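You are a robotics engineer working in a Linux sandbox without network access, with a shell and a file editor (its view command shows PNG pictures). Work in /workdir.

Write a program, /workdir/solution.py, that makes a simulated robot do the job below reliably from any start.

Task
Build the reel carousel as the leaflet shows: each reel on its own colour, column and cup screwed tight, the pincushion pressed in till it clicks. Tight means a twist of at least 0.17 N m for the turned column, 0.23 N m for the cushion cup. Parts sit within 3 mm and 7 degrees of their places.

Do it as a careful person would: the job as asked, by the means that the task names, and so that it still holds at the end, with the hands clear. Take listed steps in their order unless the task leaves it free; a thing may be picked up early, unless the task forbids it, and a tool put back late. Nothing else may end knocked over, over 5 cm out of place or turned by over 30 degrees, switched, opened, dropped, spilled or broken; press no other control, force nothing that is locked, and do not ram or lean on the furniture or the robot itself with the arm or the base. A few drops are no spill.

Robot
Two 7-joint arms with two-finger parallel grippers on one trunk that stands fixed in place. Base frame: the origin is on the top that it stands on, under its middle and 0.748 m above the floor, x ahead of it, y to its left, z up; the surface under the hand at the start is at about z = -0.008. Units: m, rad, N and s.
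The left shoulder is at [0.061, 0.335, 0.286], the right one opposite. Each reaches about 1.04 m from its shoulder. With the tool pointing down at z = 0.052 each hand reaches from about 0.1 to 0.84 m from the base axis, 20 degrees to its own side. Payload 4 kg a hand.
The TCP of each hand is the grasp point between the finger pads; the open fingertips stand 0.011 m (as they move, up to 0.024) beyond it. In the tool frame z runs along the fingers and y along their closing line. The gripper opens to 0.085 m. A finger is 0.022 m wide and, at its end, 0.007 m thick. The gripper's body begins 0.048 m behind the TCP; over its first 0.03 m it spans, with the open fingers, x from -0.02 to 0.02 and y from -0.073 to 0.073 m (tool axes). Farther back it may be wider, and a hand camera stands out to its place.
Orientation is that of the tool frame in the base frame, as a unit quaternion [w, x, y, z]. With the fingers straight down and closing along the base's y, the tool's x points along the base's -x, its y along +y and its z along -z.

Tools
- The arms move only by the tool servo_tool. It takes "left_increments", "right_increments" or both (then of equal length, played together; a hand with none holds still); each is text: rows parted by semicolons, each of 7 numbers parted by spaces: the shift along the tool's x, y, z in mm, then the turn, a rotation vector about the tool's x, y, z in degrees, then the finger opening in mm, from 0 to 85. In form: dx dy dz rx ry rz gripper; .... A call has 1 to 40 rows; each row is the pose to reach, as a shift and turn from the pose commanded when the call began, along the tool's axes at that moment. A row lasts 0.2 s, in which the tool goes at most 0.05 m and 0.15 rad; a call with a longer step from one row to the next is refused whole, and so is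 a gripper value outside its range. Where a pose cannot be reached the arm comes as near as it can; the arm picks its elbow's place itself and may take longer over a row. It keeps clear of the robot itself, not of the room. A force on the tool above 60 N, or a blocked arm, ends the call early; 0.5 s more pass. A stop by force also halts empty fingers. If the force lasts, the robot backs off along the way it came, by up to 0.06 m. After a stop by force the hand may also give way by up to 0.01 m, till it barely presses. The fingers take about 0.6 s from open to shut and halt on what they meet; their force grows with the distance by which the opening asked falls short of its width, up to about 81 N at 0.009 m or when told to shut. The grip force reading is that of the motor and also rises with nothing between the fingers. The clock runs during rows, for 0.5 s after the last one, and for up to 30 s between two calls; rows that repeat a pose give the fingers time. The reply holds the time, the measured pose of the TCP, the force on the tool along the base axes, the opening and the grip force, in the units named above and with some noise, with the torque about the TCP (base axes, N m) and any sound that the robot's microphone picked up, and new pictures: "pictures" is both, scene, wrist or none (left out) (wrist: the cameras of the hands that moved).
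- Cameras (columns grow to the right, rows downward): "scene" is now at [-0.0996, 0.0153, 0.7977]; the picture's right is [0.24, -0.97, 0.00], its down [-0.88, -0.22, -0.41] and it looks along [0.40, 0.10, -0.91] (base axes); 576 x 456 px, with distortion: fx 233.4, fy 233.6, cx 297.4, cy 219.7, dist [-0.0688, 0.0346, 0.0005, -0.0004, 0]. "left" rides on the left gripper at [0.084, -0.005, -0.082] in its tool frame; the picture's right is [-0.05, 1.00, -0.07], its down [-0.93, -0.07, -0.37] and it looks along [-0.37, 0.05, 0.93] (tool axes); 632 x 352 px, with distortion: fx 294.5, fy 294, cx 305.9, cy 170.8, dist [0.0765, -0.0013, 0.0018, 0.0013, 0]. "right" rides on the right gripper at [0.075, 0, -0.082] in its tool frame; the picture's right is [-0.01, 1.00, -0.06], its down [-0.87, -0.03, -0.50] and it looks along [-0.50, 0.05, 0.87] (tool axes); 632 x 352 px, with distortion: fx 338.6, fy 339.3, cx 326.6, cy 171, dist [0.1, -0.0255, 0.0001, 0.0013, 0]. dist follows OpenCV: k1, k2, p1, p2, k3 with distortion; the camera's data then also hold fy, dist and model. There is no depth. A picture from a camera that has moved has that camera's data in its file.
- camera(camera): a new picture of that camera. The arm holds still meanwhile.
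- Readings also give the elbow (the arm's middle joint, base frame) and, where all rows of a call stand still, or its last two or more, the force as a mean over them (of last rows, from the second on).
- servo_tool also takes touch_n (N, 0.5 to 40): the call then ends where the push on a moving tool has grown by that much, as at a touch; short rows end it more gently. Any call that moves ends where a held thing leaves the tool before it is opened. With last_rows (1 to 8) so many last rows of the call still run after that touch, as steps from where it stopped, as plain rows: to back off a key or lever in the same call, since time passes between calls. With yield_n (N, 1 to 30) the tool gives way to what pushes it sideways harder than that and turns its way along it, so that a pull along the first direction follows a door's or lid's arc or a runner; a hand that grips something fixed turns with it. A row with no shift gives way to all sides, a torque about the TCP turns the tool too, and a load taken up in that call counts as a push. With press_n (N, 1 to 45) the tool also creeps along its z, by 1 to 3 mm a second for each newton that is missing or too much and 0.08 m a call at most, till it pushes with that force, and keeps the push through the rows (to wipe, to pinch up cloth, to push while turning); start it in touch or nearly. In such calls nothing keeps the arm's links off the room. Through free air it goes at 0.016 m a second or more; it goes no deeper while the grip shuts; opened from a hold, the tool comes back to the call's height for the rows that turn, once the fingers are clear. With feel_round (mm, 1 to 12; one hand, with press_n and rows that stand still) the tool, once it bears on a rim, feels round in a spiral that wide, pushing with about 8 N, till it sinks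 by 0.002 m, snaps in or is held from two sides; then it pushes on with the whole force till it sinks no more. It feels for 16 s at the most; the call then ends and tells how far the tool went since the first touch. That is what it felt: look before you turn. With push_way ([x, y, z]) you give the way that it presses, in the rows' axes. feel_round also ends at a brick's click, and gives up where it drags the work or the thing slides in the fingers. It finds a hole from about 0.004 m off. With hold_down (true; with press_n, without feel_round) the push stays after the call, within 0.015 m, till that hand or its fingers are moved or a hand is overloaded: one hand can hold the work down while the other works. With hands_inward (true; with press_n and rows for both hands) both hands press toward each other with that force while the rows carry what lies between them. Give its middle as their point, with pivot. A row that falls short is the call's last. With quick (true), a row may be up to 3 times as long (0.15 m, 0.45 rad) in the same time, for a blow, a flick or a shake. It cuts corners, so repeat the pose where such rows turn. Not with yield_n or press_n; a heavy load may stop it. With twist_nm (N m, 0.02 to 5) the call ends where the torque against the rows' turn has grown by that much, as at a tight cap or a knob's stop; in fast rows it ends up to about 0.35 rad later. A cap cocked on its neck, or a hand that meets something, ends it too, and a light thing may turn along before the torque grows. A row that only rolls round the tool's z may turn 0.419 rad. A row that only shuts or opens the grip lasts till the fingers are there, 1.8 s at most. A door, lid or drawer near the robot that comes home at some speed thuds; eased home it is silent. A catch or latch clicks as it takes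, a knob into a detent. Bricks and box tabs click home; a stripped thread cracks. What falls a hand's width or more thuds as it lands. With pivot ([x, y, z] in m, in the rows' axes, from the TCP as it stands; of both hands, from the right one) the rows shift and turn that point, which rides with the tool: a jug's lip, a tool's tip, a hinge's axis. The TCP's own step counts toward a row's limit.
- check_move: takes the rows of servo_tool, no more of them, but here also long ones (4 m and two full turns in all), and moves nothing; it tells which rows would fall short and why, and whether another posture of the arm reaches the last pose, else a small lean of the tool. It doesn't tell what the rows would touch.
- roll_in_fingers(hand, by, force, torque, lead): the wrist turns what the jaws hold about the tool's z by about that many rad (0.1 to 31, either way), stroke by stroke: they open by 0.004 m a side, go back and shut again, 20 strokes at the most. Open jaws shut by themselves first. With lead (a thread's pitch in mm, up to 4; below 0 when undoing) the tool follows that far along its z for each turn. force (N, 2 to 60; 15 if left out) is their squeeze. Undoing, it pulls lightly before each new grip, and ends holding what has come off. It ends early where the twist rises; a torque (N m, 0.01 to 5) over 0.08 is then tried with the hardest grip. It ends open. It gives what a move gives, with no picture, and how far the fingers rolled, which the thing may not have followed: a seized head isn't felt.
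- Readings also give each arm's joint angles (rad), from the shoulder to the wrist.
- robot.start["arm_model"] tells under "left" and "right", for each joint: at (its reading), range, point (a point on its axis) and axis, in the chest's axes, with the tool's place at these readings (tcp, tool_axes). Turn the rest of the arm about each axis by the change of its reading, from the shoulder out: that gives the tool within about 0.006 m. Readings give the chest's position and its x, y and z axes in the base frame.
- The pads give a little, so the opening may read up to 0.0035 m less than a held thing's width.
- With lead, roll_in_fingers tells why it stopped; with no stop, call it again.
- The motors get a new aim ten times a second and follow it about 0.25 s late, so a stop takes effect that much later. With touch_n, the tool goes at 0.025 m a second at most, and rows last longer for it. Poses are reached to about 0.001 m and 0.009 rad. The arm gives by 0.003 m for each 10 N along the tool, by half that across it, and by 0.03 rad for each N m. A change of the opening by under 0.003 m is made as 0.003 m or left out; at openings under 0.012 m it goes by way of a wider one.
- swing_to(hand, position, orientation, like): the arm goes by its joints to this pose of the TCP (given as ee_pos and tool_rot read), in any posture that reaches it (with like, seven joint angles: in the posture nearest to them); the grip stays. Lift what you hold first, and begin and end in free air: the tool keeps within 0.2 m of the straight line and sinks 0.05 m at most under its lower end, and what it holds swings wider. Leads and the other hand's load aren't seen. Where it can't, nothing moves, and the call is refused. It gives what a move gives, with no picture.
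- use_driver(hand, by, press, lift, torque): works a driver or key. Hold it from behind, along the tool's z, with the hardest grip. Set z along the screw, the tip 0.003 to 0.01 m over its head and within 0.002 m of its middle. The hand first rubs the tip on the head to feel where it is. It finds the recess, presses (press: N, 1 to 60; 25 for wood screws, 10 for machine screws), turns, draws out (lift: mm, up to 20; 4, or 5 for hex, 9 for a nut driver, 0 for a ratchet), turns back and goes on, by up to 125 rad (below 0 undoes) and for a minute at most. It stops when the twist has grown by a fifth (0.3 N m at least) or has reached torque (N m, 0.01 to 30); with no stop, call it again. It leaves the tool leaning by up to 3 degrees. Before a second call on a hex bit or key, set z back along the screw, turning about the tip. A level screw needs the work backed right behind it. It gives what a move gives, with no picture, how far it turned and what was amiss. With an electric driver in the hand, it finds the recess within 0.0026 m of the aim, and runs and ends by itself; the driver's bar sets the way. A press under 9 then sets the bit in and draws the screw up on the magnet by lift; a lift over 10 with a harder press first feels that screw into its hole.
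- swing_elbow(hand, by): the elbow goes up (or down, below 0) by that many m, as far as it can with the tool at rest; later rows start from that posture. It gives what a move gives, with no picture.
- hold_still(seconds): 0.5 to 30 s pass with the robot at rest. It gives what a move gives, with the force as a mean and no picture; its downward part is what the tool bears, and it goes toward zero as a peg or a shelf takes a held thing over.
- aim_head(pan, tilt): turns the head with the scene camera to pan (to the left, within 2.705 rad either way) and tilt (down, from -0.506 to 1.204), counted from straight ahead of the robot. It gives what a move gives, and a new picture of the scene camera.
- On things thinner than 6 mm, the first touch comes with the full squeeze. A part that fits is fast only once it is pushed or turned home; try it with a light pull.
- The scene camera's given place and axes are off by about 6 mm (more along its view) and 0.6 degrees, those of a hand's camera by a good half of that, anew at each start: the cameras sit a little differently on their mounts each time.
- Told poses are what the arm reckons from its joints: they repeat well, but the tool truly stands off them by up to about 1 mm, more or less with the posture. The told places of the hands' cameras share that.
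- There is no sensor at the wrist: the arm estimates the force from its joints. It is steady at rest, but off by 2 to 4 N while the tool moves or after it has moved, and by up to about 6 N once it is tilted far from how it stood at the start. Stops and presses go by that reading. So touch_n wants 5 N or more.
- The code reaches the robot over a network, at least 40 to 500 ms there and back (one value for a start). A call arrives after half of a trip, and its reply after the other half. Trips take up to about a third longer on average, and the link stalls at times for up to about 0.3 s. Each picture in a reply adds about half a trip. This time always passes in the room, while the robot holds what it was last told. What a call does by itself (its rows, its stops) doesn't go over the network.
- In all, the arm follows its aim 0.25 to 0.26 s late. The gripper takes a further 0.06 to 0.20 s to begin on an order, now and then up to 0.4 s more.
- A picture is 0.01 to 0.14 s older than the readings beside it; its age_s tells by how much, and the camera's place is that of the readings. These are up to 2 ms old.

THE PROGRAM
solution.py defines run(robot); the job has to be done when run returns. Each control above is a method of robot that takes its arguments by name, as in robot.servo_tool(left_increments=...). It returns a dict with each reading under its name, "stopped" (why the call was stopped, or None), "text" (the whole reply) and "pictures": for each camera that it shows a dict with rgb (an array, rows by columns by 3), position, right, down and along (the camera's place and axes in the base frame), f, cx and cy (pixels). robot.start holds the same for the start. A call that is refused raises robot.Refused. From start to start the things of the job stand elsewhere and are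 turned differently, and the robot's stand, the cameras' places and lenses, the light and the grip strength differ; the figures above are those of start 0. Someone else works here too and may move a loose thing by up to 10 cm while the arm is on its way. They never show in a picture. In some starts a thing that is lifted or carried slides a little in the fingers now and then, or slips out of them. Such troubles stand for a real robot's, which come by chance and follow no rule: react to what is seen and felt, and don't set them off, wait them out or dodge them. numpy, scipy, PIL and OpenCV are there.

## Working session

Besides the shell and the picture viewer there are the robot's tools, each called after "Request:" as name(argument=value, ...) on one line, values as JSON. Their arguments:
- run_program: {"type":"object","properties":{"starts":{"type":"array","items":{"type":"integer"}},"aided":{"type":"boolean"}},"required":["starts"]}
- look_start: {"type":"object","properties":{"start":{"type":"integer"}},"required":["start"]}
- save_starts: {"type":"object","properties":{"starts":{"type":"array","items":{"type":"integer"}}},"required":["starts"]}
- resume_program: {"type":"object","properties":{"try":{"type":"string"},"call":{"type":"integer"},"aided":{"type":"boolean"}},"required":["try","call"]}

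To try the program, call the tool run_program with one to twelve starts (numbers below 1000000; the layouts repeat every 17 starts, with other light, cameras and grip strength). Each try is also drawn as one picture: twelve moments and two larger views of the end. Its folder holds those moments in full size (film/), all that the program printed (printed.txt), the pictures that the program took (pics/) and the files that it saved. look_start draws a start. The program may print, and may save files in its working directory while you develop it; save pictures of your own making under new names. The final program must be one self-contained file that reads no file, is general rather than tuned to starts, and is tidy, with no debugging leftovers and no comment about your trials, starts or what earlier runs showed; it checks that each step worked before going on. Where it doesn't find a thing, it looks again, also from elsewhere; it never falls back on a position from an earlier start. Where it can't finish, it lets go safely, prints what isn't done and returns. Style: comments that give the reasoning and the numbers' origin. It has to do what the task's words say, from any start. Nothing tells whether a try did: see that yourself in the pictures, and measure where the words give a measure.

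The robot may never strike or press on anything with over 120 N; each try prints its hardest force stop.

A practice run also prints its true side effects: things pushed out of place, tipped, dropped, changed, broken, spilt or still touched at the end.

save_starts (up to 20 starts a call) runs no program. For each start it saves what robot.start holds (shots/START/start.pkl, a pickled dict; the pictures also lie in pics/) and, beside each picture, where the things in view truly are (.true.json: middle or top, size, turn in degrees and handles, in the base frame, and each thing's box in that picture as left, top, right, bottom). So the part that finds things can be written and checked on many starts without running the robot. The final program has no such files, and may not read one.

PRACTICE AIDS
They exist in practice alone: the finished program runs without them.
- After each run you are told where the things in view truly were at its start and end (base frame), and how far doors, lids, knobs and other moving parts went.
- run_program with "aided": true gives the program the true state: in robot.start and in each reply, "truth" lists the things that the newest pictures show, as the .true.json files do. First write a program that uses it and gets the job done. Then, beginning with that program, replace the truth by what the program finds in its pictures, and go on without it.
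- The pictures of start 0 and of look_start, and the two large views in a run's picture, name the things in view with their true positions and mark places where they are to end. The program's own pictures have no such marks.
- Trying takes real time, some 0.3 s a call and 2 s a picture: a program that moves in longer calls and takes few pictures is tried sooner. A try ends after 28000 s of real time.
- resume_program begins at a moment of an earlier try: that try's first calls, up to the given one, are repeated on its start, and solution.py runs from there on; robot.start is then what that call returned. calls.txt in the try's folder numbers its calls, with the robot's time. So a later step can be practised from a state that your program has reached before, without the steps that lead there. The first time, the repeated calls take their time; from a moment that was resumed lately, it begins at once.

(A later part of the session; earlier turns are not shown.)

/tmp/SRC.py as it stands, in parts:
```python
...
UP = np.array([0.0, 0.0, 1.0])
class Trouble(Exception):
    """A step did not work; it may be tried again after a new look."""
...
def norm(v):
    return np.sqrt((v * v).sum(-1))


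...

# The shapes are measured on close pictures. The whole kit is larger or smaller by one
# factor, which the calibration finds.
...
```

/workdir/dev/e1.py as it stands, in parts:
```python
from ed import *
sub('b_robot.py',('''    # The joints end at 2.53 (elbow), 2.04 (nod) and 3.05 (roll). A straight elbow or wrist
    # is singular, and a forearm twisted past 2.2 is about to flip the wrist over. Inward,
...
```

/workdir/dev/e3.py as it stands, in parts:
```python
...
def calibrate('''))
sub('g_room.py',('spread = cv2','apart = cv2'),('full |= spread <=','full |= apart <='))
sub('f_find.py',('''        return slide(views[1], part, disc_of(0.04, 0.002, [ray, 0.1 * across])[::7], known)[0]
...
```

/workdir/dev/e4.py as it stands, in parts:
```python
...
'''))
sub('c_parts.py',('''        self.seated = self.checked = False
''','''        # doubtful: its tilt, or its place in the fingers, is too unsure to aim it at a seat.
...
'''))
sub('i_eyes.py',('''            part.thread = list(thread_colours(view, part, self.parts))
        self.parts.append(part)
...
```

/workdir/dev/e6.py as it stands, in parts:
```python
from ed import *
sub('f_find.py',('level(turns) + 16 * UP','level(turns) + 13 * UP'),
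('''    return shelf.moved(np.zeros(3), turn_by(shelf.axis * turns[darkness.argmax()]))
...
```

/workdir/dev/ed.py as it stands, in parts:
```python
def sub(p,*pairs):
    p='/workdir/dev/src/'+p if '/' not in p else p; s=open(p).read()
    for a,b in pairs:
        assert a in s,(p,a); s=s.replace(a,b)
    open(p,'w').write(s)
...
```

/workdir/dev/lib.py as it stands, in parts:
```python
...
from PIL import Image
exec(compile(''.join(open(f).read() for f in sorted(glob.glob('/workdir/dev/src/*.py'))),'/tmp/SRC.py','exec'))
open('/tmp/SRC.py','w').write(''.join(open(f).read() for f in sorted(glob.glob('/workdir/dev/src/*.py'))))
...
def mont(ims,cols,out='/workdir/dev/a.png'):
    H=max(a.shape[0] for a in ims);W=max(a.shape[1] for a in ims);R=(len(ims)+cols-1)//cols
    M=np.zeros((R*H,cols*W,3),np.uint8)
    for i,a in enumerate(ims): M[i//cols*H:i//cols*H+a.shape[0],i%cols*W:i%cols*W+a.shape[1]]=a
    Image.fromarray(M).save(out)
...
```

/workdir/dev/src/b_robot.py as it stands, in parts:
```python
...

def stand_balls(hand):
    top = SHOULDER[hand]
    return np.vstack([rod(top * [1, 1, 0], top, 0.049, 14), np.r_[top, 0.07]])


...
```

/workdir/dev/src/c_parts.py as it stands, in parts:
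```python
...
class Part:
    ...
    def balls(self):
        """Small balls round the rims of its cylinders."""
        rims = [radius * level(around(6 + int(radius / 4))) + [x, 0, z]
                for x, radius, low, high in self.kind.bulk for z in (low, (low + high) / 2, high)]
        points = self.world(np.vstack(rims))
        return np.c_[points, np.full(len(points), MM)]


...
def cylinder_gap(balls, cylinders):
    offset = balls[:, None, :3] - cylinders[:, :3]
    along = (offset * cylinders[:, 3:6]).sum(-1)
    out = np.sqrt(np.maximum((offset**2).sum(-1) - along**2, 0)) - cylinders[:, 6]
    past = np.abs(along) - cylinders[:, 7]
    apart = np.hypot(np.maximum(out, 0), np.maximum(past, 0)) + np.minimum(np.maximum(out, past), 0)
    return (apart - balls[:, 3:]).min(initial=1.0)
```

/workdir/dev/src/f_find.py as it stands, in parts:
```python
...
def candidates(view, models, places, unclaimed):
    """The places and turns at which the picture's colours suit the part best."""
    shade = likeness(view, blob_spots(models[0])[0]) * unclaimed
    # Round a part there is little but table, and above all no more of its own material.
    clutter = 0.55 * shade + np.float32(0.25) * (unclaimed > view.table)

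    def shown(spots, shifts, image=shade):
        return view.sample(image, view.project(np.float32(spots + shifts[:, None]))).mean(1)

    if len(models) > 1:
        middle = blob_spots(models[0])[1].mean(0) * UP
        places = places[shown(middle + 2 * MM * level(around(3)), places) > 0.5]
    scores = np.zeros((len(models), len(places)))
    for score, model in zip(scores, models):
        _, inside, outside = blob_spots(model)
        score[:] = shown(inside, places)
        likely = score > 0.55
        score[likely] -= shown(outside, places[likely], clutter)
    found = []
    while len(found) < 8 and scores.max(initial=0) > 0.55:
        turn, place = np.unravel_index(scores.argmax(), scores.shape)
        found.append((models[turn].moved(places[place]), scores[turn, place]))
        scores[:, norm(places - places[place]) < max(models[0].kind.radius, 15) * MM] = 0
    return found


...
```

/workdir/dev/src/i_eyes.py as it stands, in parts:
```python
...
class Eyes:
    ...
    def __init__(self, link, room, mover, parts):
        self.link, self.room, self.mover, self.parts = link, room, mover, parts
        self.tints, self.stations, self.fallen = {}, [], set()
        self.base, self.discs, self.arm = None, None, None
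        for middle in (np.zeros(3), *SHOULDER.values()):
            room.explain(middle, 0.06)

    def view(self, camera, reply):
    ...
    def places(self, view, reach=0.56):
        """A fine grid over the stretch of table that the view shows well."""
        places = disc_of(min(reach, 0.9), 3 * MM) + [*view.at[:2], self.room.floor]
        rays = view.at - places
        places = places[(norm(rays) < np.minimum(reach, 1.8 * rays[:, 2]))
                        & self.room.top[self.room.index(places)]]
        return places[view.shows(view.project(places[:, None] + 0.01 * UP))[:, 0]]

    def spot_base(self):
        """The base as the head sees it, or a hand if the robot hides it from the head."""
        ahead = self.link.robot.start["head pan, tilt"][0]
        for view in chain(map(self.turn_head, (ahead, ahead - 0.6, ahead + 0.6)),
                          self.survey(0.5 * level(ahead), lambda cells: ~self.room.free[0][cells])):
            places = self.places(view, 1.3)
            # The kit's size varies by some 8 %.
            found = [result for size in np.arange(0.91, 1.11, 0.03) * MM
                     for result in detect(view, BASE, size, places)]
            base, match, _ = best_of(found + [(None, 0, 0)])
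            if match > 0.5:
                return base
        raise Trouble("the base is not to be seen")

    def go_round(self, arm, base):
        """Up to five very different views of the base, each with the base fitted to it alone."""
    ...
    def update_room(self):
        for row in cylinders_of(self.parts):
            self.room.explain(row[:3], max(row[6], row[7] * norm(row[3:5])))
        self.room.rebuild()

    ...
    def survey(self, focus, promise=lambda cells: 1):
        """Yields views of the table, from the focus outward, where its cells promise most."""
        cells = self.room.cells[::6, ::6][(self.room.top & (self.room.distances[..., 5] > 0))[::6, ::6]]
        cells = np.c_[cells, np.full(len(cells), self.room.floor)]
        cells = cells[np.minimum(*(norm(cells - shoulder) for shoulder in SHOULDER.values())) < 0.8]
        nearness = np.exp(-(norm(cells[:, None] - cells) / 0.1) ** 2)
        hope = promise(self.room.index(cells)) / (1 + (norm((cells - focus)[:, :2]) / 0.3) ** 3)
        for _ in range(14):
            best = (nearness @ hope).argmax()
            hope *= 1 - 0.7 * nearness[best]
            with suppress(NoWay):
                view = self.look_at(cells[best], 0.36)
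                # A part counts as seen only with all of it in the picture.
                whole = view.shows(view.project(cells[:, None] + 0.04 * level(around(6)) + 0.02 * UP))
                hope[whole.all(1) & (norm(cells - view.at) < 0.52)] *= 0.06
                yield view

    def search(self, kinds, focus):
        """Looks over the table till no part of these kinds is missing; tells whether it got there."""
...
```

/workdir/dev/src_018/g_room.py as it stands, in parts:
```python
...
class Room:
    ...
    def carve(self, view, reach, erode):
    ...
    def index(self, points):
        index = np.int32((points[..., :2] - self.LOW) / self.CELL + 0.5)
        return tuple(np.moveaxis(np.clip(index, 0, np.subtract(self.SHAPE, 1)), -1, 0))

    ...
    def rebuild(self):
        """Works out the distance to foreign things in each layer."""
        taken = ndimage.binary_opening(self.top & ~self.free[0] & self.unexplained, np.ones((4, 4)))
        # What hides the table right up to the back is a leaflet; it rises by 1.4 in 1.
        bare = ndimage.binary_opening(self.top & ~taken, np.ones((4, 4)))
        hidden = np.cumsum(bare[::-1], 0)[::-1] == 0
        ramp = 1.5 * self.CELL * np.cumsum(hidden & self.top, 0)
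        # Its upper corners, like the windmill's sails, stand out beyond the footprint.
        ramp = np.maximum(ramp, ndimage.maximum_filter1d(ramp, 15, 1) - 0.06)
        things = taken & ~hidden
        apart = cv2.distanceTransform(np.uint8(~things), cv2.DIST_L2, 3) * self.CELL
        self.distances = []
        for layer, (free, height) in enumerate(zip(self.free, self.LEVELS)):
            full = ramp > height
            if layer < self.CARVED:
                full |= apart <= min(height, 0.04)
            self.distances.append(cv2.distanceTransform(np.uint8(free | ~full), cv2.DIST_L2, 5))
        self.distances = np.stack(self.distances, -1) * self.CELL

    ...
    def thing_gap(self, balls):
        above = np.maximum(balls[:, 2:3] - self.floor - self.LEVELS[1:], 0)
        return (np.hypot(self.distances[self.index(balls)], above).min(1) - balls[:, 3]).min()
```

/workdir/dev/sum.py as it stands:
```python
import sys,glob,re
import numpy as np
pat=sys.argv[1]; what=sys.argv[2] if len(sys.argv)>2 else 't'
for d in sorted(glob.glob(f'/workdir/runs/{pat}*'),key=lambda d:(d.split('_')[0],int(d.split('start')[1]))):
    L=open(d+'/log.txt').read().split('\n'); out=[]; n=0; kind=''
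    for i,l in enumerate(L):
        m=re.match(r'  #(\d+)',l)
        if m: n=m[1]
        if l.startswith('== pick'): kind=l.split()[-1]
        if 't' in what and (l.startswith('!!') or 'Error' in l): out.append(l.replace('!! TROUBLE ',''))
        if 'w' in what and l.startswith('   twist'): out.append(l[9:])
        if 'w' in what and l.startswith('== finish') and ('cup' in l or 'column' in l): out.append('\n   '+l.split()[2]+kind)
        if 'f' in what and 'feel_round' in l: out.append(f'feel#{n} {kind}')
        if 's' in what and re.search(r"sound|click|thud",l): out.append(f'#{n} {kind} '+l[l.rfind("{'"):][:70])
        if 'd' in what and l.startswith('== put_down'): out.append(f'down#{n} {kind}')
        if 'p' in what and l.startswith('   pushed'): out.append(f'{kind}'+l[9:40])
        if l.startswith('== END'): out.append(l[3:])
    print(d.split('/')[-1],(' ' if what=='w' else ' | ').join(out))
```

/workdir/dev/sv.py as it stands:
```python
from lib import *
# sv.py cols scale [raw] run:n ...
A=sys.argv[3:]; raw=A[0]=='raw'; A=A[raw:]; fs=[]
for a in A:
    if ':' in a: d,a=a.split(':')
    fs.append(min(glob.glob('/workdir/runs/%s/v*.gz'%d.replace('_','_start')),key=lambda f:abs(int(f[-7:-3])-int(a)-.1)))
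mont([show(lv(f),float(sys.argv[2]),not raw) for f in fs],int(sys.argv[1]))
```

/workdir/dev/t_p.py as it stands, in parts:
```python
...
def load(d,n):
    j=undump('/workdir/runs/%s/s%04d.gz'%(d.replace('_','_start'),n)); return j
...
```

```bash
cd /workdir/dev && cat > /tmp/a.py <<'E'
import sys; sys.path.insert(0,'/workdir/dev')
from lib import *
ims=[]
for s,c in [(103,'left'),(103,'right'),(103,'scene'),(15,'scene'),(138,'left'),(26,'scene'),(26,'left'),(122,'left'),(115,'scene')]:
    a=pickle.load(open(f'/workdir/shots/{s}/start.pkl','rb'))['pictures'][c]['rgb'].copy(); a=cv2.resize(a,None,fx=.66,fy=.66); cv2.putText(a,f'{s} {c}',(2,14),0,.5,(255,0,0)); ims.append(a)
mont(ims,3)
import collections
for d in sorted(glob.glob('/workdir/runs/0[12][2789]_*')):
    R=collections.defaultdict(list)
    for f in sorted(glob.glob(d+'/v*.gz')):
        p=pickle.load(gzip.open(f)); R[p['cam']].append((np.percentile(p['rgb'][...,1],60),(p['rgb'].max(-1)>250).mean()))
    print(d[-12:],{c:(len(r),int(min(r)[0]),int(max(r)[0]),round(max(x[1] for x in r),2)) for c,r in R.items()})
E
OMP_NUM_THREADS=1 python3 /tmp/a.py | sed 's/np.float64//g'
```

```text
s/012_start8 {'scene': (3, 92, 97, (0.0)), 'left': (5, 101, 110, (0.0)), 'right': (2, 102, 109, (0.0))}
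s/012_start9 {'scene': (3, 108, 119, (0.0)), 'left': (13, 120, 166, (0.0)), 'right': (7, 140, 171, (0.03))}
s/017_start0 {'scene': (3, 86, 96, (0.0)), 'left': (40, 77, 107, (0.0)), 'right': (34, 79, 120, (0.0))}
s/017_start1 {'scene': (3, 96, 102, (0.0)), 'left': (44, 63, 103, (0.0)), 'right': (19, 78, 99, (0.0))}
s/017_start2 {'scene': (3, 114, 133, (0.02)), 'left': (42, 110, 151, (0.0)), 'right': (30, 100, 132, (0.0))}
s/017_start3 {'scene': (3, 87, 91, (0.0)), 'left': (52, 69, 98, (0.0)), 'right': (50, 80, 115, (0.0))}
s/017_start4 {'scene': (3, 112, 127, (0.0)), 'left': (64, 90, 142, (0.0)), 'right': (17, 109, 138, (0.0))}
s/017_start5 {'scene': (3, 115, 118, (0.0)), 'left': (45, 74, 115, (0.0)), 'right': (26, 95, 130, (0.0))}
s/017_start6 {'scene': (3, 90, 94, (0.0)), 'left': (38, 67, 104, (0.0)), 'right': (36, 78, 103, (0.0))}
s/017_start7 {'scene': (3, 102, 115, (0.0)), 'left': (64, 111, 170, (0.0)), 'right': (11, 106, 133, (0.0))}
/018_start10 {'scene': (3, 121, 131, (0.02)), 'left': (15, 109, 144, (0.0)), 'right': (10, 140, 157, (0.08))}
/018_start11 {'scene': (3, 116, 123, (0.0)), 'left': (8, 124, 148, (0.0)), 'right': (8, 128, 137, (0.0))}
/018_start12 {'scene': (3, 104, 121, (0.0)), 'left': (58, 103, 154, (0.0)), 'right': (36, 93, 136, (0.0))}
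/018_start13 {'scene': (3, 104, 113, (0.0)), 'left': (12, 104, 128, (0.0)), 'right': (11, 119, 154, (0.0))}
/018_start14 {'scene': (33, 119, 124, (0.01))}
/018_start15 {'scene': (3, 120, 133, (0.01)), 'left': (66, 130, 187, (0.07)), 'right': (17, 114, 179, (0.03))}
/018_start16 {'scene': (3, 110, 120, (0.0)), 'left': (36, 111, 159, (0.09)), 'right': (29, 82, 112, (0.0))}
s/018_start8 {'scene': (3, 92, 97, (0.0)), 'left': (67, 82, 114, (0.0)), 'right': (35, 80, 108, (0.0))}
/019_start16 {'left': (6, 136, 150, (0.02))}
/022_start10 {'scene': (3, 121, 132, (0.01)), 'left': (38, 110, 153, (0.01)), 'right': (38, 104, 163, (0.08))}
/022_start11 {'scene': (3, 117, 123, (0.0)), 'left': (45, 123, 160, (0.0)), 'right': (36, 79, 145, (0.0))}
/022_start13 {'scene': (3, 104, 114, (0.0)), 'left': (45, 59, 131, (0.01)), 'right': (43, 113, 146, (0.0))}
/022_start14 {'scene': (5, 118, 124, (0.01))}
/022_start20 {'scene': (3, 137, 143, (0.0)), 'left': (37, 100, 156, (0.0)), 'right': (43, 100, 146, (0.0))}
/022_start21 {'scene': (3, 107, 121, (0.0)), 'left': (73, 102, 137, (0.0)), 'right': (5, 111, 130, (0.0))}
/022_start22 {'scene': (3, 115, 122, (0.0)), 'left': (51, 95, 137, (0.0)), 'right': (35, 101, 147, (0.0))}
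/022_start26 {'scene': (5, 193, 241, (0.41))}
/022_start31 {'scene': (5, 116, 137, (0.0))}
/022_start33 {'scene': (3, 123, 132, (0.02)), 'left': (54, 118, 172, (0.06)), 'right': (28, 118, 163, (0.05))}
/022_start35 {'scene': (3, 109, 113, (0.0)), 'left': (60, 92, 151, (0.02)), 'right': (22, 98, 154, (0.0))}
/022_start36 {'scene': (3, 101, 112, (0.0)), 'left': (51, 109, 154, (0.0)), 'right': (29, 99, 143, (0.0))}
```

View /workdir/dev/a.png

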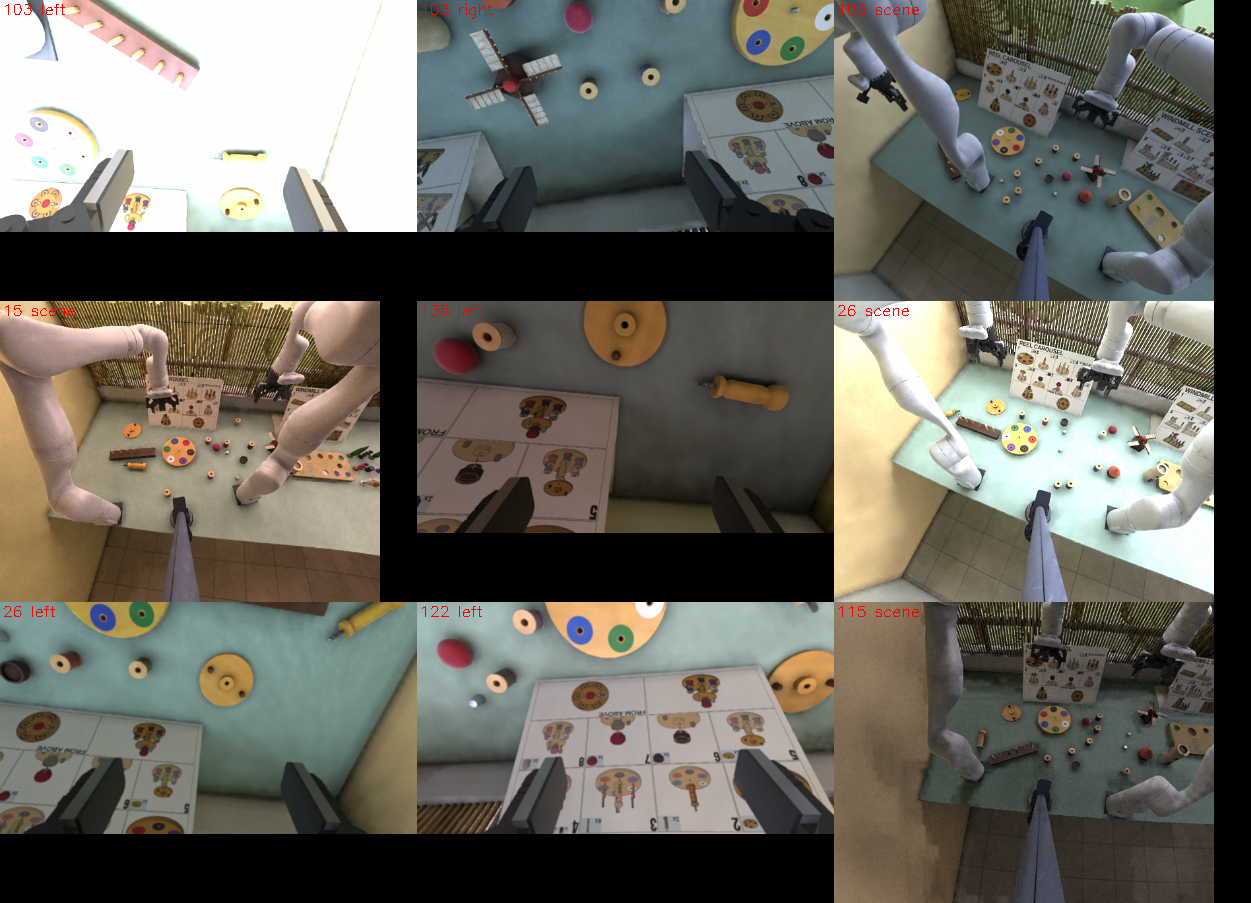

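```bash
cd /workdir/dev && cp -r src src_022 && python3 - <<'E'
from ed import *
sub('i_eyes.py',("self.tints, self.stations, self.fallen = {}, [], set()","self.tints, self.stations, self.fallen = {}, [UP], set()"),
("""            if match > 0.5:
                return base
        raise Trouble("the base is not to be seen")

    def go_round""","""            if match > 0.5:
                return base
        raise Trouble("the base is not to be seen")

    def go_round"""),
("""                hope[whole.all(1) & (norm(cells - view.at) < 0.52)] *= 0.06
""","""                hope[whole.all(1) & (norm(cells - view.at) < 0.52)] *= 0.06
                self.room.carve(view, 0.5, 3)
                self.update_room()
"""))
sub('f_find.py',("""        score[likely] -= shown(outside, places[likely], clutter)
""","""        score[likely] -= shown(outside, places[likely], clutter)
        score[likely] *= shown(outside, places[likely], view.table) > 0.2
"""))
sub('g_room.py',("""            self.distances.append(cv2.distanceTransform(np.uint8(free | ~full), cv2.DIST_L2, 5))
""","""            outside, inside = (cv2.distanceTransform(np.uint8(cells), cv2.DIST_L2, 5)
                               for cells in (free | ~full, full & ~free))
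            self.distances.append(outside - inside)
"""),
("""        above = np.maximum(balls[:, 2:3] - self.floor - self.LEVELS[1:], 0)
        return (np.hypot(self.distances[self.index(balls)], above).min(1) - balls[:, 3]).min()
""","""        above = balls[:, 2:3] - self.floor - self.LEVELS[1:]
        return (corner_gap(self.distances[self.index(balls)], above) - balls[:, 3:]).min()
"""))
sub('c_parts.py',("""    apart = np.hypot(np.maximum(out, 0), np.maximum(past, 0)) + np.minimum(np.maximum(out, past), 0)
    return (apart - balls[:, 3:]).min(initial=1.0)
""","""    return (corner_gap(out, past) - balls[:, 3:]).min(initial=1.0)
"""))
sub('b_robot.py',("""def stand_balls(hand):""",'''def corner_gap(beside, above):
    """The distance from a solid, below 0 inside it, given those from its side and its top."""
    return np.hypot(np.maximum(beside, 0), np.maximum(above, 0)) + np.minimum(np.maximum(beside, above), 0)


def stand_balls(hand):'''))
E
cat t_k.py; ./mk.sh -
```

```text
# kinematic dry run: t_k.py layouts seed(0=no perturbation)
from lib import *
import re
Part.doubtful=False; Eyes.arm=None
def state(L):
    d=sorted(glob.glob('/workdir/runs/0[12]?_start%d'%L))
    for d in d[::-1]:
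        m=os.path.exists(d+'/log.txt') and re.search(r'== pick #(\d+) \S+ column',open(d+'/log.txt').read())
        if m: return undump(d+'/s%04d.gz'%int(m[1]))
import os
def setpose(j,arm,p):
    R=j.link.readings; h=arm.hand
    R[h+'_ee_pos']=p.at; R[h+'_tool_rot']=np.roll(Rotation.from_matrix(p.axes).as_quat(),1); R[h+'_elbow']=posture(h,p)[0]; R[h+'_width']=arm.opening
def dry(L,seed,v=False):
    j=state(L); T0=time.time()
    if not j: return
    j.mover.dice=np.random.default_rng(0); rng=np.random.default_rng(seed); notes=[]; rows=[0]
    def play(arm,poses,rest=0,**k): setpose(j,arm,poses[-1]); rows[0]+=len(poses)
    Arm.play=play
    def route(s,arm,goal,g,f=Mover.route0):
        t=time.time(); r=f(s,arm,goal,g); t=time.time()-t
        if t>1: notes.append('slow%.0fs/%.0fmm'%(t,1000*min(map(g,r))))
        return r
    Mover.route=route
    for a in j.mover.arms.values(): setpose(j,a,j.mover.rest_pose(a))
    for kind in JOINTS:
        moved=False
        for part in j.eyes.loose(kind):
            if seed and not (kind is DOWEL and moved):
                grp=j.eyes.loose(HOLDER,DOWEL) if kind is DOWEL else [part]; moved=True
                for _ in range(50):
                    d=level(rng.random()*7)*0.1*rng.random()**.5; T=turn_z(rng.normal()*(0.2 if kind is DOWEL else 2)); c=grp[0].middle
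                    new=[p.carried(c+d-T@c,T) for p in grp]; B=new[0].balls()
                    if min(cylinder_gap(B,cylinders_of(p for p in j.parts if p not in grp)),j.room.thing_gap(B),j.room.wall_gap(B),gap(B,np.vstack([MAST,*map(stand_balls,SIDE)])))>0.02 and j.room.top[j.room.index(B)].all():
                        for p,q in zip(grp,new): p.become(q)
                        break
            part.doubtful=not part.plumb
            try:
                for k in range(4):
                    seat=j.seat_for(part); where='%s%s y%.0f'%(kind.name,part.middle[:2].round(2),np.degrees(bearing(part.axis)))
                    arm,pose=j.planner.grasp(part,seat); arm.opening=opening_for(part)
                    g=j.mover.gauge(arm,arm.opening,skip=[part])(pose)
                    if g<0.004: notes.append('tight%.0f %s'%(g*1000,where))
                    j.mover.travel(arm,pose.shifted(headroom(part)*UP)); arm.load=part.held(pose.at,pose.axes); j.parts.remove(part)
                    p2,spot=j.planner.delivery(arm,seat); cost=j.planner.way_in(arm,arm.load,spot)[0]
                    if v: print(where,arm.hand,'h%.2f l%.2f'%pose[1:],'%.1f'%cost,p2 and 'l%.2f'%p2.lean)
                    if not spot.seated:
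                        j.mover.travel(arm,p2.shifted(0.03*UP))
                        part=arm.load.carried(p2.at,p2.axes); arm.load=None; j.parts.append(part); part.doubtful=not part.plumb
                        if kind is not COLUMN or k: notes.append('down '+kind.name)
                    else:
                        if cost>6: notes.append('cost%.0f %s'%(cost,kind.name))
                        j.mover.travel(arm,p2.shifted((JOINTS[kind].way*seat.size+0.016)*UP)); arm.load=None; setpose(j,arm,p2.shifted(headroom(seat)*UP)); break
                else: raise Trouble('loop')
            except Trouble as e:
                notes.append('FAIL '+where+': '+str(e)); arm=None
                for a in j.mover.arms.values(): a.load=None; setpose(j,a,j.mover.rest_pose(a))
                if part in j.parts: j.parts.remove(part)
            j.parts.append(seat)
    print(L,seed,'%.0f'%(time.time()-T0),*notes,sep=' | ',flush=True)
Mover.route0=Mover.route; Mover.unwind_shoulder=lambda *a:0
if __name__=='__main__':
  for seed in eval(sys.argv[2]):
    for L in eval(sys.argv[1]): dry(L,seed,len(sys.argv)>3)
```

Request:
run_program(starts=[14,26,22,103,138], aided=true)

```text
start 14: the program ran to its end; ended at 1121 s after 492 calls; force stops 0; side effects: none; picture: runs/025_start14/film.png
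truly, at the start (base frame, m): carousel base middle [0.176, 0.527, 0.008], turned -72.0 degrees; reel dowel middle [0.165, 0.981, 0.029], turned -125.0 degrees; red cotton reel middle [0.339, 0.502, 0.012], turned 9.0 degrees; reel dowel middle [0.178, 0.943, 0.029], turned 120.0 degrees; blue cotton reel middle [0.392, 0.433, 0.012], turned -26.0 degrees; reel dowel middle [0.192, 0.905, 0.029], turned 120.0 degrees; green cotton reel middle [0.259, 0.311, 0.012], turned 11.0 degrees; reel dowel middle [0.206, 0.867, 0.029], turned 3.0 degrees; white cotton reel middle [0.319, 0.324, 0.012], turned 168.0 degrees; reel dowel middle [0.219, 0.829, 0.029], turned 145.0 degrees; purple cotton reel middle [0.307, 0.779, 0.012], turned 81.0 degrees; reel dowel middle [0.233, 0.791, 0.029], turned -84.0 degrees; black cotton reel middle [0.34, 0.413, 0.012], turned 66.0 degrees; thimble shelf middle [0.454, 1.001, 0.002], turned -23.0 degrees; steel thimble middle [0.478, 0.271, 0.003], turned -109.0 degrees; steel thimble middle [0.453, 0.384, 0.003], turned 35.0 degrees
truly, at the end (base frame, m): carousel base middle [0.17, 0.52, 0.008], turned -69.0 degrees; blue cotton reel middle [0.237, 0.509, 0.034], turned -40.0 degrees; green cotton reel middle [0.212, 0.572, 0.034], turned 57.0 degrees; reel dowel middle [0.104, 0.53, 0.029], turned -11.0 degrees; white cotton reel middle [0.146, 0.581, 0.034], turned -116.0 degrees; reel dowel middle [0.146, 0.582, 0.029], turned 144.0 degrees; purple cotton reel middle [0.105, 0.529, 0.034], turned 127.0 degrees; reel dowel middle [0.212, 0.572, 0.029], turned -101.0 degrees; thimble shelf middle [0.17, 0.519, 0.12], turned 112.0 degrees; steel thimble middle [0.155, 0.559, 0.13], turned -79.0 degrees; steel thimble middle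 [0.186, 0.48, 0.13], turned 111.0 degrees; turned column middle [0.17, 0.52, 0.076], turned 85.0 degrees; cushion cup middle [0.17, 0.52, 0.143], turned -140.0 degrees; red pincushion middle [0.17, 0.52, 0.167], turned -154.0 degrees

start 26: the program ran to its end; ended at 1087 s after 522 calls; force stops 0; side effects: none; picture: runs/025_start26/film.png
truly, at the start (base frame, m): carousel base middle [0.314, 0.18, 0.015], turned -81.0 degrees; red cotton reel middle [0.448, 0.082, 0.019], turned 31.0 degrees; blue cotton reel middle [0.268, -0.212, 0.019], turned 91.0 degrees; green cotton reel middle [0.451, 0.209, 0.019], turned 64.0 degrees; white cotton reel middle [0.453, -0.215, 0.019], turned -61.0 degrees; purple cotton reel middle [0.137, -0.05, 0.019], turned 153.0 degrees; black cotton reel middle [0.153, -0.102, 0.019], turned 104.0 degrees; thimble shelf middle [0.474, 0.371, 0.009], turned -125.0 degrees; steel thimble middle [0.415, -0.026, 0.01], turned -120.0 degrees; steel thimble middle [0.31, -0.028, 0.01], turned 178.0 degrees; turned column middle [0.353, 0.594, 0.015], turned -52.0 degrees; cushion cup middle [0.473, -0.015, 0.011], turned 100.0 degrees; red pincushion middle [0.5, -0.267, 0.016], turned 108.0 degrees; leaflet middle [0.651, 0.109, 0.131], turned -95.0 degrees; dowel holder middle [0.316, 0.406, 0.01], turned -96.0 degrees; mill roof middle [0.264, -0.286, 0.031], turned -123.0 degrees
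truly, at the end (base frame, m): carousel base middle [0.313, 0.179, 0.015], turned -86.0 degrees; reel dowel middle [0.369, 0.151, 0.035], turned -19.0 degrees; red cotton reel middle [0.316, 0.115, 0.04], turned -3.0 degrees; reel dowel middle [0.317, 0.116, 0.035], turned -79.0 degrees; blue cotton reel middle [0.37, 0.151, 0.04], turned 42.0 degrees; reel dowel middle [0.259, 0.143, 0.035], turned 61.0 degrees; white cotton reel middle [0.308, 0.242, 0.04], turned 71.0 degrees; purple cotton reel middle [0.256, 0.207, 0.04], turned -150.0 degrees; black cotton reel middle [0.258, 0.143, 0.04], turned 131.0 degrees; thimble shelf middle [0.313, 0.179, 0.122], turned -86.0 degrees; steel thimble middle [0.316, 0.139, 0.131], turned 105.0 degrees; steel thimble middle [0.31, 0.22, 0.131], turned -152.0 degrees; turned column middle [0.313, 0.179, 0.08], turned -76.0 degrees; cushion cup middle [0.313, 0.179, 0.143], turned 73.0 degrees; red pincushion middle [0.313, 0.179, 0.166], turned 158.0 degrees

start 22: the program ran to its end; ended at 855 s after 498 calls; force stops 0; side effects: none; picture: runs/025_start22/film.png
truly, at the start (base frame, m): carousel base middle [0.337, -0.203, 0.016], turned -90.0 degrees; reel dowel middle [0.269, 0.177, 0.038], turned 25.0 degrees; reel dowel middle [0.259, 0.136, 0.038], turned -35.0 degrees; blue cotton reel middle [0.358, -0.368, 0.02], turned 100.0 degrees; reel dowel middle [0.249, 0.094, 0.038], turned -55.0 degrees; green cotton reel middle [0.186, -0.129, 0.02], turned 45.0 degrees; reel dowel middle [0.239, 0.053, 0.038], turned -20.0 degrees; white cotton reel middle [0.231, -0.392, 0.02], turned -89.0 degrees; reel dowel middle [0.229, 0.012, 0.038], turned -124.0 degrees; purple cotton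 reel middle [0.062, -0.52, 0.02], turned 112.0 degrees; reel dowel middle [0.219, -0.029, 0.038], turned 84.0 degrees; black cotton reel middle [0.159, -0.194, 0.02], turned -75.0 degrees; thimble shelf middle [0.367, 0.003, 0.009], turned 18.0 degrees; steel thimble middle [0.075, -0.243, 0.01], turned -147.0 degrees; steel thimble middle [0.358, -0.566, 0.01], turned -66.0 degrees; turned column middle [0.45, 0.214, 0.016], turned 91.0 degrees
truly, at the end (base frame, m): carousel base middle [0.335, -0.202, 0.016], turned -92.0 degrees; reel dowel middle [0.395, -0.239, 0.038], turned 119.0 degrees; red cotton reel middle [0.333, -0.271, 0.043], turned -49.0 degrees; reel dowel middle [0.333, -0.272, 0.038], turned -80.0 degrees; blue cotton reel middle [0.394, -0.24, 0.043], turned -3.0 degrees; reel dowel middle [0.274, -0.235, 0.038], turned -85.0 degrees; green cotton reel middle [0.397, -0.17, 0.043], turned 46.0 degrees; white cotton reel middle [0.339, -0.133, 0.043], turned -13.0 degrees; reel dowel middle [0.338, -0.132, 0.038], turned -153.0 degrees; purple cotton reel middle [0.276, -0.166, 0.043], turned -67.0 degrees; reel dowel middle [0.397, -0.169, 0.038], turned 100.0 degrees; black cotton reel middle [0.274, -0.235, 0.043], turned -29.0 degrees; thimble shelf middle [0.336, -0.202, 0.134], turned -95.0 degrees; steel thimble middle [0.331, -0.246, 0.143], turned 59.0 degrees; steel thimble middle [0.339, -0.158, 0.143], turned -6.0 degrees; turned column middle [0.335, -0.202, 0.087], turned 13.0 degrees

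start 103: the program ran to its end; ended at 1078 s after 300 calls; force stops 2, the hardest at 67 N; side effects: carousel leaflet is still touched; picture: runs/025_start103/film.png
truly, at the start (base frame, m): carousel base middle [0.311, 0.34, 0.01], turned -104.0 degrees; reel dowel middle [0.112, 0.618, 0.03], turned 113.0 degrees; red cotton reel middle [0.284, 0.146, 0.014], turned 41.0 degrees; reel dowel middle [0.094, 0.585, 0.03], turned 45.0 degrees; blue cotton reel middle [0.393, 0.11, 0.014], turned 40.0 degrees; reel dowel middle [0.076, 0.551, 0.03], turned -69.0 degrees; green cotton reel middle [0.047, 0.17, 0.014], turned 117.0 degrees; reel dowel middle [0.057, 0.518, 0.03], turned -73.0 degrees; white cotton reel middle [0.11, 0.151, 0.014], turned 161.0 degrees; reel dowel middle [0.039, 0.484, 0.03], turned -39.0 degrees; purple cotton reel middle [0.176, 0.197, 0.014], turned 119.0 degrees; reel dowel middle [0.021, 0.451, 0.03], turned 87.0 degrees; black cotton reel middle [0.408, 0.001, 0.014], turned -89.0 degrees; thimble shelf middle [0.447, 0.777, 0.004], turned 126.0 degrees; steel thimble middle [0.112, 0.241, 0.005], turned -24.0 degrees; steel thimble middle [0.191, 0.007, 0.005], turned 98.0 degrees
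truly, at the end (base frame, m): carousel base middle [0.311, 0.34, 0.01], turned -104.0 degrees; red cotton reel middle [0.284, 0.146, 0.014], turned 41.0 degrees; blue cotton reel middle [0.393, 0.11, 0.014], turned 40.0 degrees; green cotton reel middle [0.047, 0.17, 0.014], turned 117.0 degrees; white cotton reel middle [0.11, 0.151, 0.014], turned 161.0 degrees; purple cotton reel middle [0.176, 0.197, 0.014], turned 119.0 degrees; black cotton reel middle [0.408, 0.001, 0.014], turned -89.0 degrees; steel thimble middle [0.112, 0.241, 0.005], turned -24.0 degrees; steel thimble middle [0.191, 0.007, 0.005], turned 98.0 degrees; cushion cup middle [0.239, 0.063, 0.006], turned 87.0 degrees; red pincushion middle [0.294, -0.001, 0.011], turned 67.0 degrees; leaflet middle [0.521, 0.67, 0.189], turned -86.0 degrees

start 138: the program ran to its end; ended at 1036 s after 554 calls; force stops 0; side effects: none; picture: runs/025_start138/film.png
truly, at the start (base frame, m): carousel base middle [0.216, 0.063, 0.008], turned 66.0 degrees; red cotton reel middle [0.125, -0.213, 0.012], turned 79.0 degrees; reel dowel middle [0.194, 0.415, 0.03], turned -178.0 degrees; blue cotton reel middle [0.156, -0.277, 0.012], turned -99.0 degrees; reel dowel middle [0.191, 0.374, 0.03], turned 35.0 degrees; green cotton reel middle [0.126, -0.038, 0.012], turned 55.0 degrees; reel dowel middle [0.188, 0.333, 0.03], turned -169.0 degrees; white cotton reel middle [0.397, 0.128, 0.012], turned 111.0 degrees; reel dowel middle [0.186, 0.292, 0.03], turned 93.0 degrees; purple cotton reel middle [0.205, -0.192, 0.012], turned 167.0 degrees; reel dowel middle [0.183, 0.251, 0.03], turned 82.0 degrees; black cotton reel middle [0.262, -0.073, 0.012], turned -138.0 degrees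; thimble shelf middle [0.382, 0.299, 0.002], turned -19.0 degrees; steel thimble middle [0.382, -0.028, 0.003], turned 91.0 degrees; steel thimble middle [0.357, -0.3, 0.003], turned -158.0 degrees; turned column middle [0.476, 0.467, 0.008], turned -102.0 degrees
truly, at the end (base frame, m): carousel base middle [0.227, 0.061, 0.008], turned -145.0 degrees; reel dowel middle [0.221, 0.128, 0.03], turned 136.0 degrees; red cotton reel middle [0.171, 0.022, 0.035], turned -99.0 degrees; reel dowel middle [0.283, 0.1, 0.03], turned -161.0 degrees; blue cotton reel middle [0.231, -0.007, 0.035], turned -23.0 degrees; reel dowel middle [0.289, 0.032, 0.03], turned 82.0 degrees; green cotton reel middle [0.289, 0.033, 0.035], turned -94.0 degrees; white cotton reel middle [0.284, 0.099, 0.035], turned -114.0 degrees; purple cotton reel middle [0.222, 0.128, 0.035], turned 2.0 degrees; black cotton reel middle [0.166, 0.091, 0.035], turned 11.0 degrees; thimble shelf middle [0.226, 0.06, 0.122], turned -144.0 degrees; steel thimble middle [0.192, 0.036, 0.131], turned 0.0 degrees; steel thimble middle [0.261, 0.086, 0.131], turned -69.0 degrees; cushion cup middle [0.227, 0.061, 0.145], turned 127.0 degrees; red pincushion middle [0.227, 0.061, 0.169], turned -147.0 degrees
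```

```bash
cd /workdir/dev; python3 sum.py 025 tfd | cut -c1-1500; grep -n "find_base" ../runs/025_start138/log.txt; python3 sv.py 3 0.6 025_103:10 14 18 100 200 290
```

```text
025_start14 down#64 column | feel#82 column | feel#224 dowel | feel#241 dowel | feel#366 cup | END #492 t1121 cpu37
025_start22 down#86 column | feel#256 dowel | END #498 t855 cpu38
025_start26 down#73 column | #88 in deliver: the left hand was stopped on its way: stopped in row 4 (left hand): the held thing left the tool; the commanded pose is now the measured one | #171 in confirm: the dowel is not where it was | feel#220 dowel | #370 in pick: the fingers don't hold the shelf | feel#401 cup | #466 in confirm: the pincushion is not where it was | END #522 t1087 cpu40
025_start103 #27 in get_ready: the views of the base don't agree | #53 in get_ready: the views of the base don't agree | #79 in get_ready: the views of the base don't agree | #105 in get_ready: the views of the base don't agree | #197 in pick: no column is to be seen | #233 in pick: no column is to be seen | #269 in pick: no column is to be seen | #299 in pick: the left hand was stopped on its way: stopped in row 14 (left hand): the force on the tool passed its limit at 60 N (the readings are from after the stop); the commanded pose is now the measured one | END #300 t1078 cpu384
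025_start138 down#85 column | END #554 t1036 cpu40
216:  find_base [ 1.9 -1.1  0. ] dyaw-0.281 red49 [49.0] cpu2.2
650:  find_base [ 8.2 -2.8  0. ] dyaw2.910 red-145 [-145.0] cpu0.9
```

View /workdir/dev/a.png

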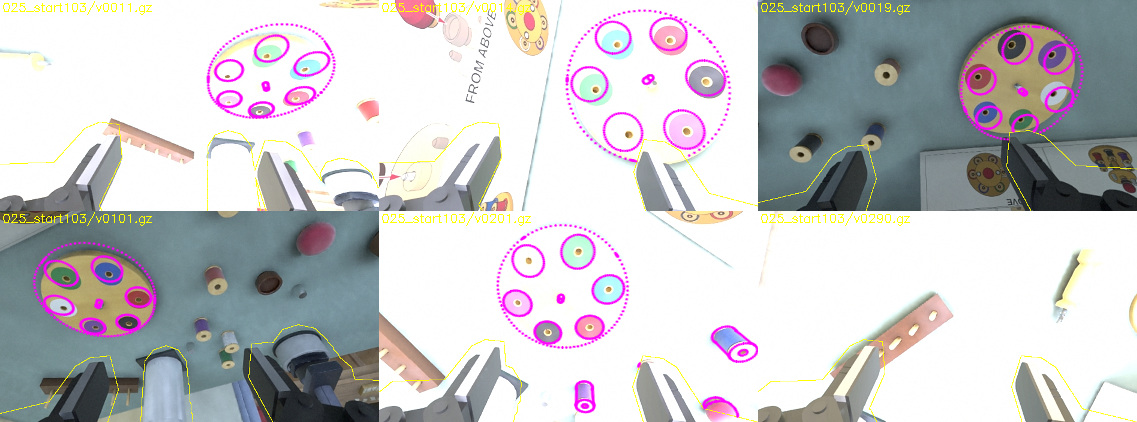

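Request:
save_starts(starts=[140,141,142,143,144,145,146,147,148,149,150,151,152,153,154,155,156,157,158,159])

```text
shots/140: start.pkl, pics/000_scene.true.json, pics/000_right.true.json, pics/000_left.true.json
shots/141: start.pkl, pics/000_scene.true.json, pics/000_right.true.json, pics/000_left.true.json
shots/142: start.pkl, pics/000_scene.true.json, pics/000_right.true.json, pics/000_left.true.json
shots/143: start.pkl, pics/000_scene.true.json, pics/000_right.true.json, pics/000_left.true.json
shots/144: start.pkl, pics/000_scene.true.json, pics/000_right.true.json, pics/000_left.true.json
shots/145: start.pkl, pics/000_scene.true.json, pics/000_right.true.json, pics/000_left.true.json
shots/146: start.pkl, pics/000_scene.true.json, pics/000_right.true.json, pics/000_left.true.json
shots/147: start.pkl, pics/000_scene.true.json, pics/000_right.true.json, pics/000_left.true.json
shots/148: start.pkl, pics/000_scene.true.json, pics/000_right.true.json, pics/000_left.true.json
shots/149: start.pkl, pics/000_scene.true.json, pics/000_right.true.json, pics/000_left.true.json
shots/150: start.pkl, pics/000_scene.true.json, pics/000_right.true.json, pics/000_left.true.json
shots/151: start.pkl, pics/000_scene.true.json, pics/000_right.true.json, pics/000_left.true.json
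shots/152: start.pkl, pics/000_scene.true.json, pics/000_right.true.json, pics/000_left.true.json
shots/153: start.pkl, pics/000_scene.true.json, pics/000_right.true.json, pics/000_left.true.json
shots/154: start.pkl, pics/000_scene.true.json, pics/000_right.true.json, pics/000_left.true.json
shots/155: start.pkl, pics/000_scene.true.json, pics/000_right.true.json, pics/000_left.true.json
shots/156: start.pkl, pics/000_scene.true.json, pics/000_right.true.json, pics/000_left.true.json
shots/157: start.pkl, pics/000_scene.true.json, pics/000_right.true.json, pics/000_left.true.json
shots/158: start.pkl, pics/000_scene.true.json, pics/000_right.true.json, pics/000_left.true.json
shots/159: start.pkl, pics/000_scene.true.json, pics/000_right.true.json, pics/000_left.true.json
```

Request:
save_starts(starts=[160,161,162,163,164,165,166,167,168,169,170,171,172,173,174,175,176,177,178,179])

```text
shots/160: start.pkl, pics/000_scene.true.json, pics/000_right.true.json, pics/000_left.true.json
shots/161: start.pkl, pics/000_scene.true.json, pics/000_right.true.json, pics/000_left.true.json
shots/162: start.pkl, pics/000_scene.true.json, pics/000_right.true.json, pics/000_left.true.json
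shots/163: start.pkl, pics/000_scene.true.json, pics/000_right.true.json, pics/000_left.true.json
shots/164: start.pkl, pics/000_scene.true.json, pics/000_right.true.json, pics/000_left.true.json
shots/165: start.pkl, pics/000_scene.true.json, pics/000_right.true.json, pics/000_left.true.json
shots/166: start.pkl, pics/000_scene.true.json, pics/000_right.true.json, pics/000_left.true.json
shots/167: start.pkl, pics/000_scene.true.json, pics/000_right.true.json, pics/000_left.true.json
shots/168: start.pkl, pics/000_scene.true.json, pics/000_right.true.json, pics/000_left.true.json
shots/169: start.pkl, pics/000_scene.true.json, pics/000_right.true.json, pics/000_left.true.json
shots/170: start.pkl, pics/000_scene.true.json, pics/000_right.true.json, pics/000_left.true.json
shots/171: start.pkl, pics/000_scene.true.json, pics/000_right.true.json, pics/000_left.true.json
shots/172: start.pkl, pics/000_scene.true.json, pics/000_right.true.json, pics/000_left.true.json
shots/173: start.pkl, pics/000_scene.true.json, pics/000_right.true.json, pics/000_left.true.json
shots/174: start.pkl, pics/000_scene.true.json, pics/000_right.true.json, pics/000_left.true.json
shots/175: start.pkl, pics/000_scene.true.json, pics/000_right.true.json, pics/000_left.true.json
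shots/176: start.pkl, pics/000_scene.true.json, pics/000_right.true.json, pics/000_left.true.json
shots/177: start.pkl, pics/000_scene.true.json, pics/000_right.true.json, pics/000_left.true.json
shots/178: start.pkl, pics/000_scene.true.json, pics/000_right.true.json, pics/000_left.true.json
shots/179: start.pkl, pics/000_scene.true.json, pics/000_right.true.json, pics/000_left.true.json
```

Request:
save_starts(starts=[180,181,182,183,184,185,186,187,188,189,190,191,192,193,194,195,196,197,198,199])

```text
shots/180: start.pkl, pics/000_scene.true.json, pics/000_right.true.json, pics/000_left.true.json
shots/181: start.pkl, pics/000_scene.true.json, pics/000_right.true.json, pics/000_left.true.json
shots/182: start.pkl, pics/000_scene.true.json, pics/000_right.true.json, pics/000_left.true.json
shots/183: start.pkl, pics/000_scene.true.json, pics/000_right.true.json, pics/000_left.true.json
shots/184: start.pkl, pics/000_scene.true.json, pics/000_right.true.json, pics/000_left.true.json
shots/185: start.pkl, pics/000_scene.true.json, pics/000_right.true.json, pics/000_left.true.json
shots/186: start.pkl, pics/000_scene.true.json, pics/000_right.true.json, pics/000_left.true.json
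shots/187: start.pkl, pics/000_scene.true.json, pics/000_right.true.json, pics/000_left.true.json
shots/188: start.pkl, pics/000_scene.true.json, pics/000_right.true.json, pics/000_left.true.json
shots/189: start.pkl, pics/000_scene.true.json, pics/000_right.true.json, pics/000_left.true.json
shots/190: start.pkl, pics/000_scene.true.json, pics/000_right.true.json, pics/000_left.true.json
shots/191: start.pkl, pics/000_scene.true.json, pics/000_right.true.json, pics/000_left.true.json
shots/192: start.pkl, pics/000_scene.true.json, pics/000_right.true.json, pics/000_left.true.json
shots/193: start.pkl, pics/000_scene.true.json, pics/000_right.true.json, pics/000_left.true.json
shots/194: start.pkl, pics/000_scene.true.json, pics/000_right.true.json, pics/000_left.true.json
shots/195: start.pkl, pics/000_scene.true.json, pics/000_right.true.json, pics/000_left.true.json
shots/196: start.pkl, pics/000_scene.true.json, pics/000_right.true.json, pics/000_left.true.json
shots/197: start.pkl, pics/000_scene.true.json, pics/000_right.true.json, pics/000_left.true.json
shots/198: start.pkl, pics/000_scene.true.json, pics/000_right.true.json, pics/000_left.true.json
shots/199: start.pkl, pics/000_scene.true.json, pics/000_right.true.json, pics/000_left.true.json
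```

Request:
save_starts(starts=[200,201,202,203,204,205,206,207,208,209,210,211,212,213,214,215,216,217,218,219])

```text
shots/200: start.pkl, pics/000_scene.true.json, pics/000_right.true.json, pics/000_left.true.json
shots/201: start.pkl, pics/000_scene.true.json, pics/000_right.true.json, pics/000_left.true.json
shots/202: start.pkl, pics/000_scene.true.json, pics/000_right.true.json, pics/000_left.true.json
shots/203: start.pkl, pics/000_scene.true.json, pics/000_right.true.json, pics/000_left.true.json
shots/204: start.pkl, pics/000_scene.true.json, pics/000_right.true.json, pics/000_left.true.json
shots/205: start.pkl, pics/000_scene.true.json, pics/000_right.true.json, pics/000_left.true.json
shots/206: start.pkl, pics/000_scene.true.json, pics/000_right.true.json, pics/000_left.true.json
shots/207: start.pkl, pics/000_scene.true.json, pics/000_right.true.json, pics/000_left.true.json
shots/208: start.pkl, pics/000_scene.true.json, pics/000_right.true.json, pics/000_left.true.json
shots/209: start.pkl, pics/000_scene.true.json, pics/000_right.true.json, pics/000_left.true.json
shots/210: start.pkl, pics/000_scene.true.json, pics/000_right.true.json, pics/000_left.true.json
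shots/211: start.pkl, pics/000_scene.true.json, pics/000_right.true.json, pics/000_left.true.json
shots/212: start.pkl, pics/000_scene.true.json, pics/000_right.true.json, pics/000_left.true.json
shots/213: start.pkl, pics/000_scene.true.json, pics/000_right.true.json, pics/000_left.true.json
shots/214: start.pkl, pics/000_scene.true.json, pics/000_right.true.json, pics/000_left.true.json
shots/215: start.pkl, pics/000_scene.true.json, pics/000_right.true.json, pics/000_left.true.json
shots/216: start.pkl, pics/000_scene.true.json, pics/000_right.true.json, pics/000_left.true.json
shots/217: start.pkl, pics/000_scene.true.json, pics/000_right.true.json, pics/000_left.true.json
shots/218: start.pkl, pics/000_scene.true.json, pics/000_right.true.json, pics/000_left.true.json
shots/219: start.pkl, pics/000_scene.true.json, pics/000_right.true.json, pics/000_left.true.json
```

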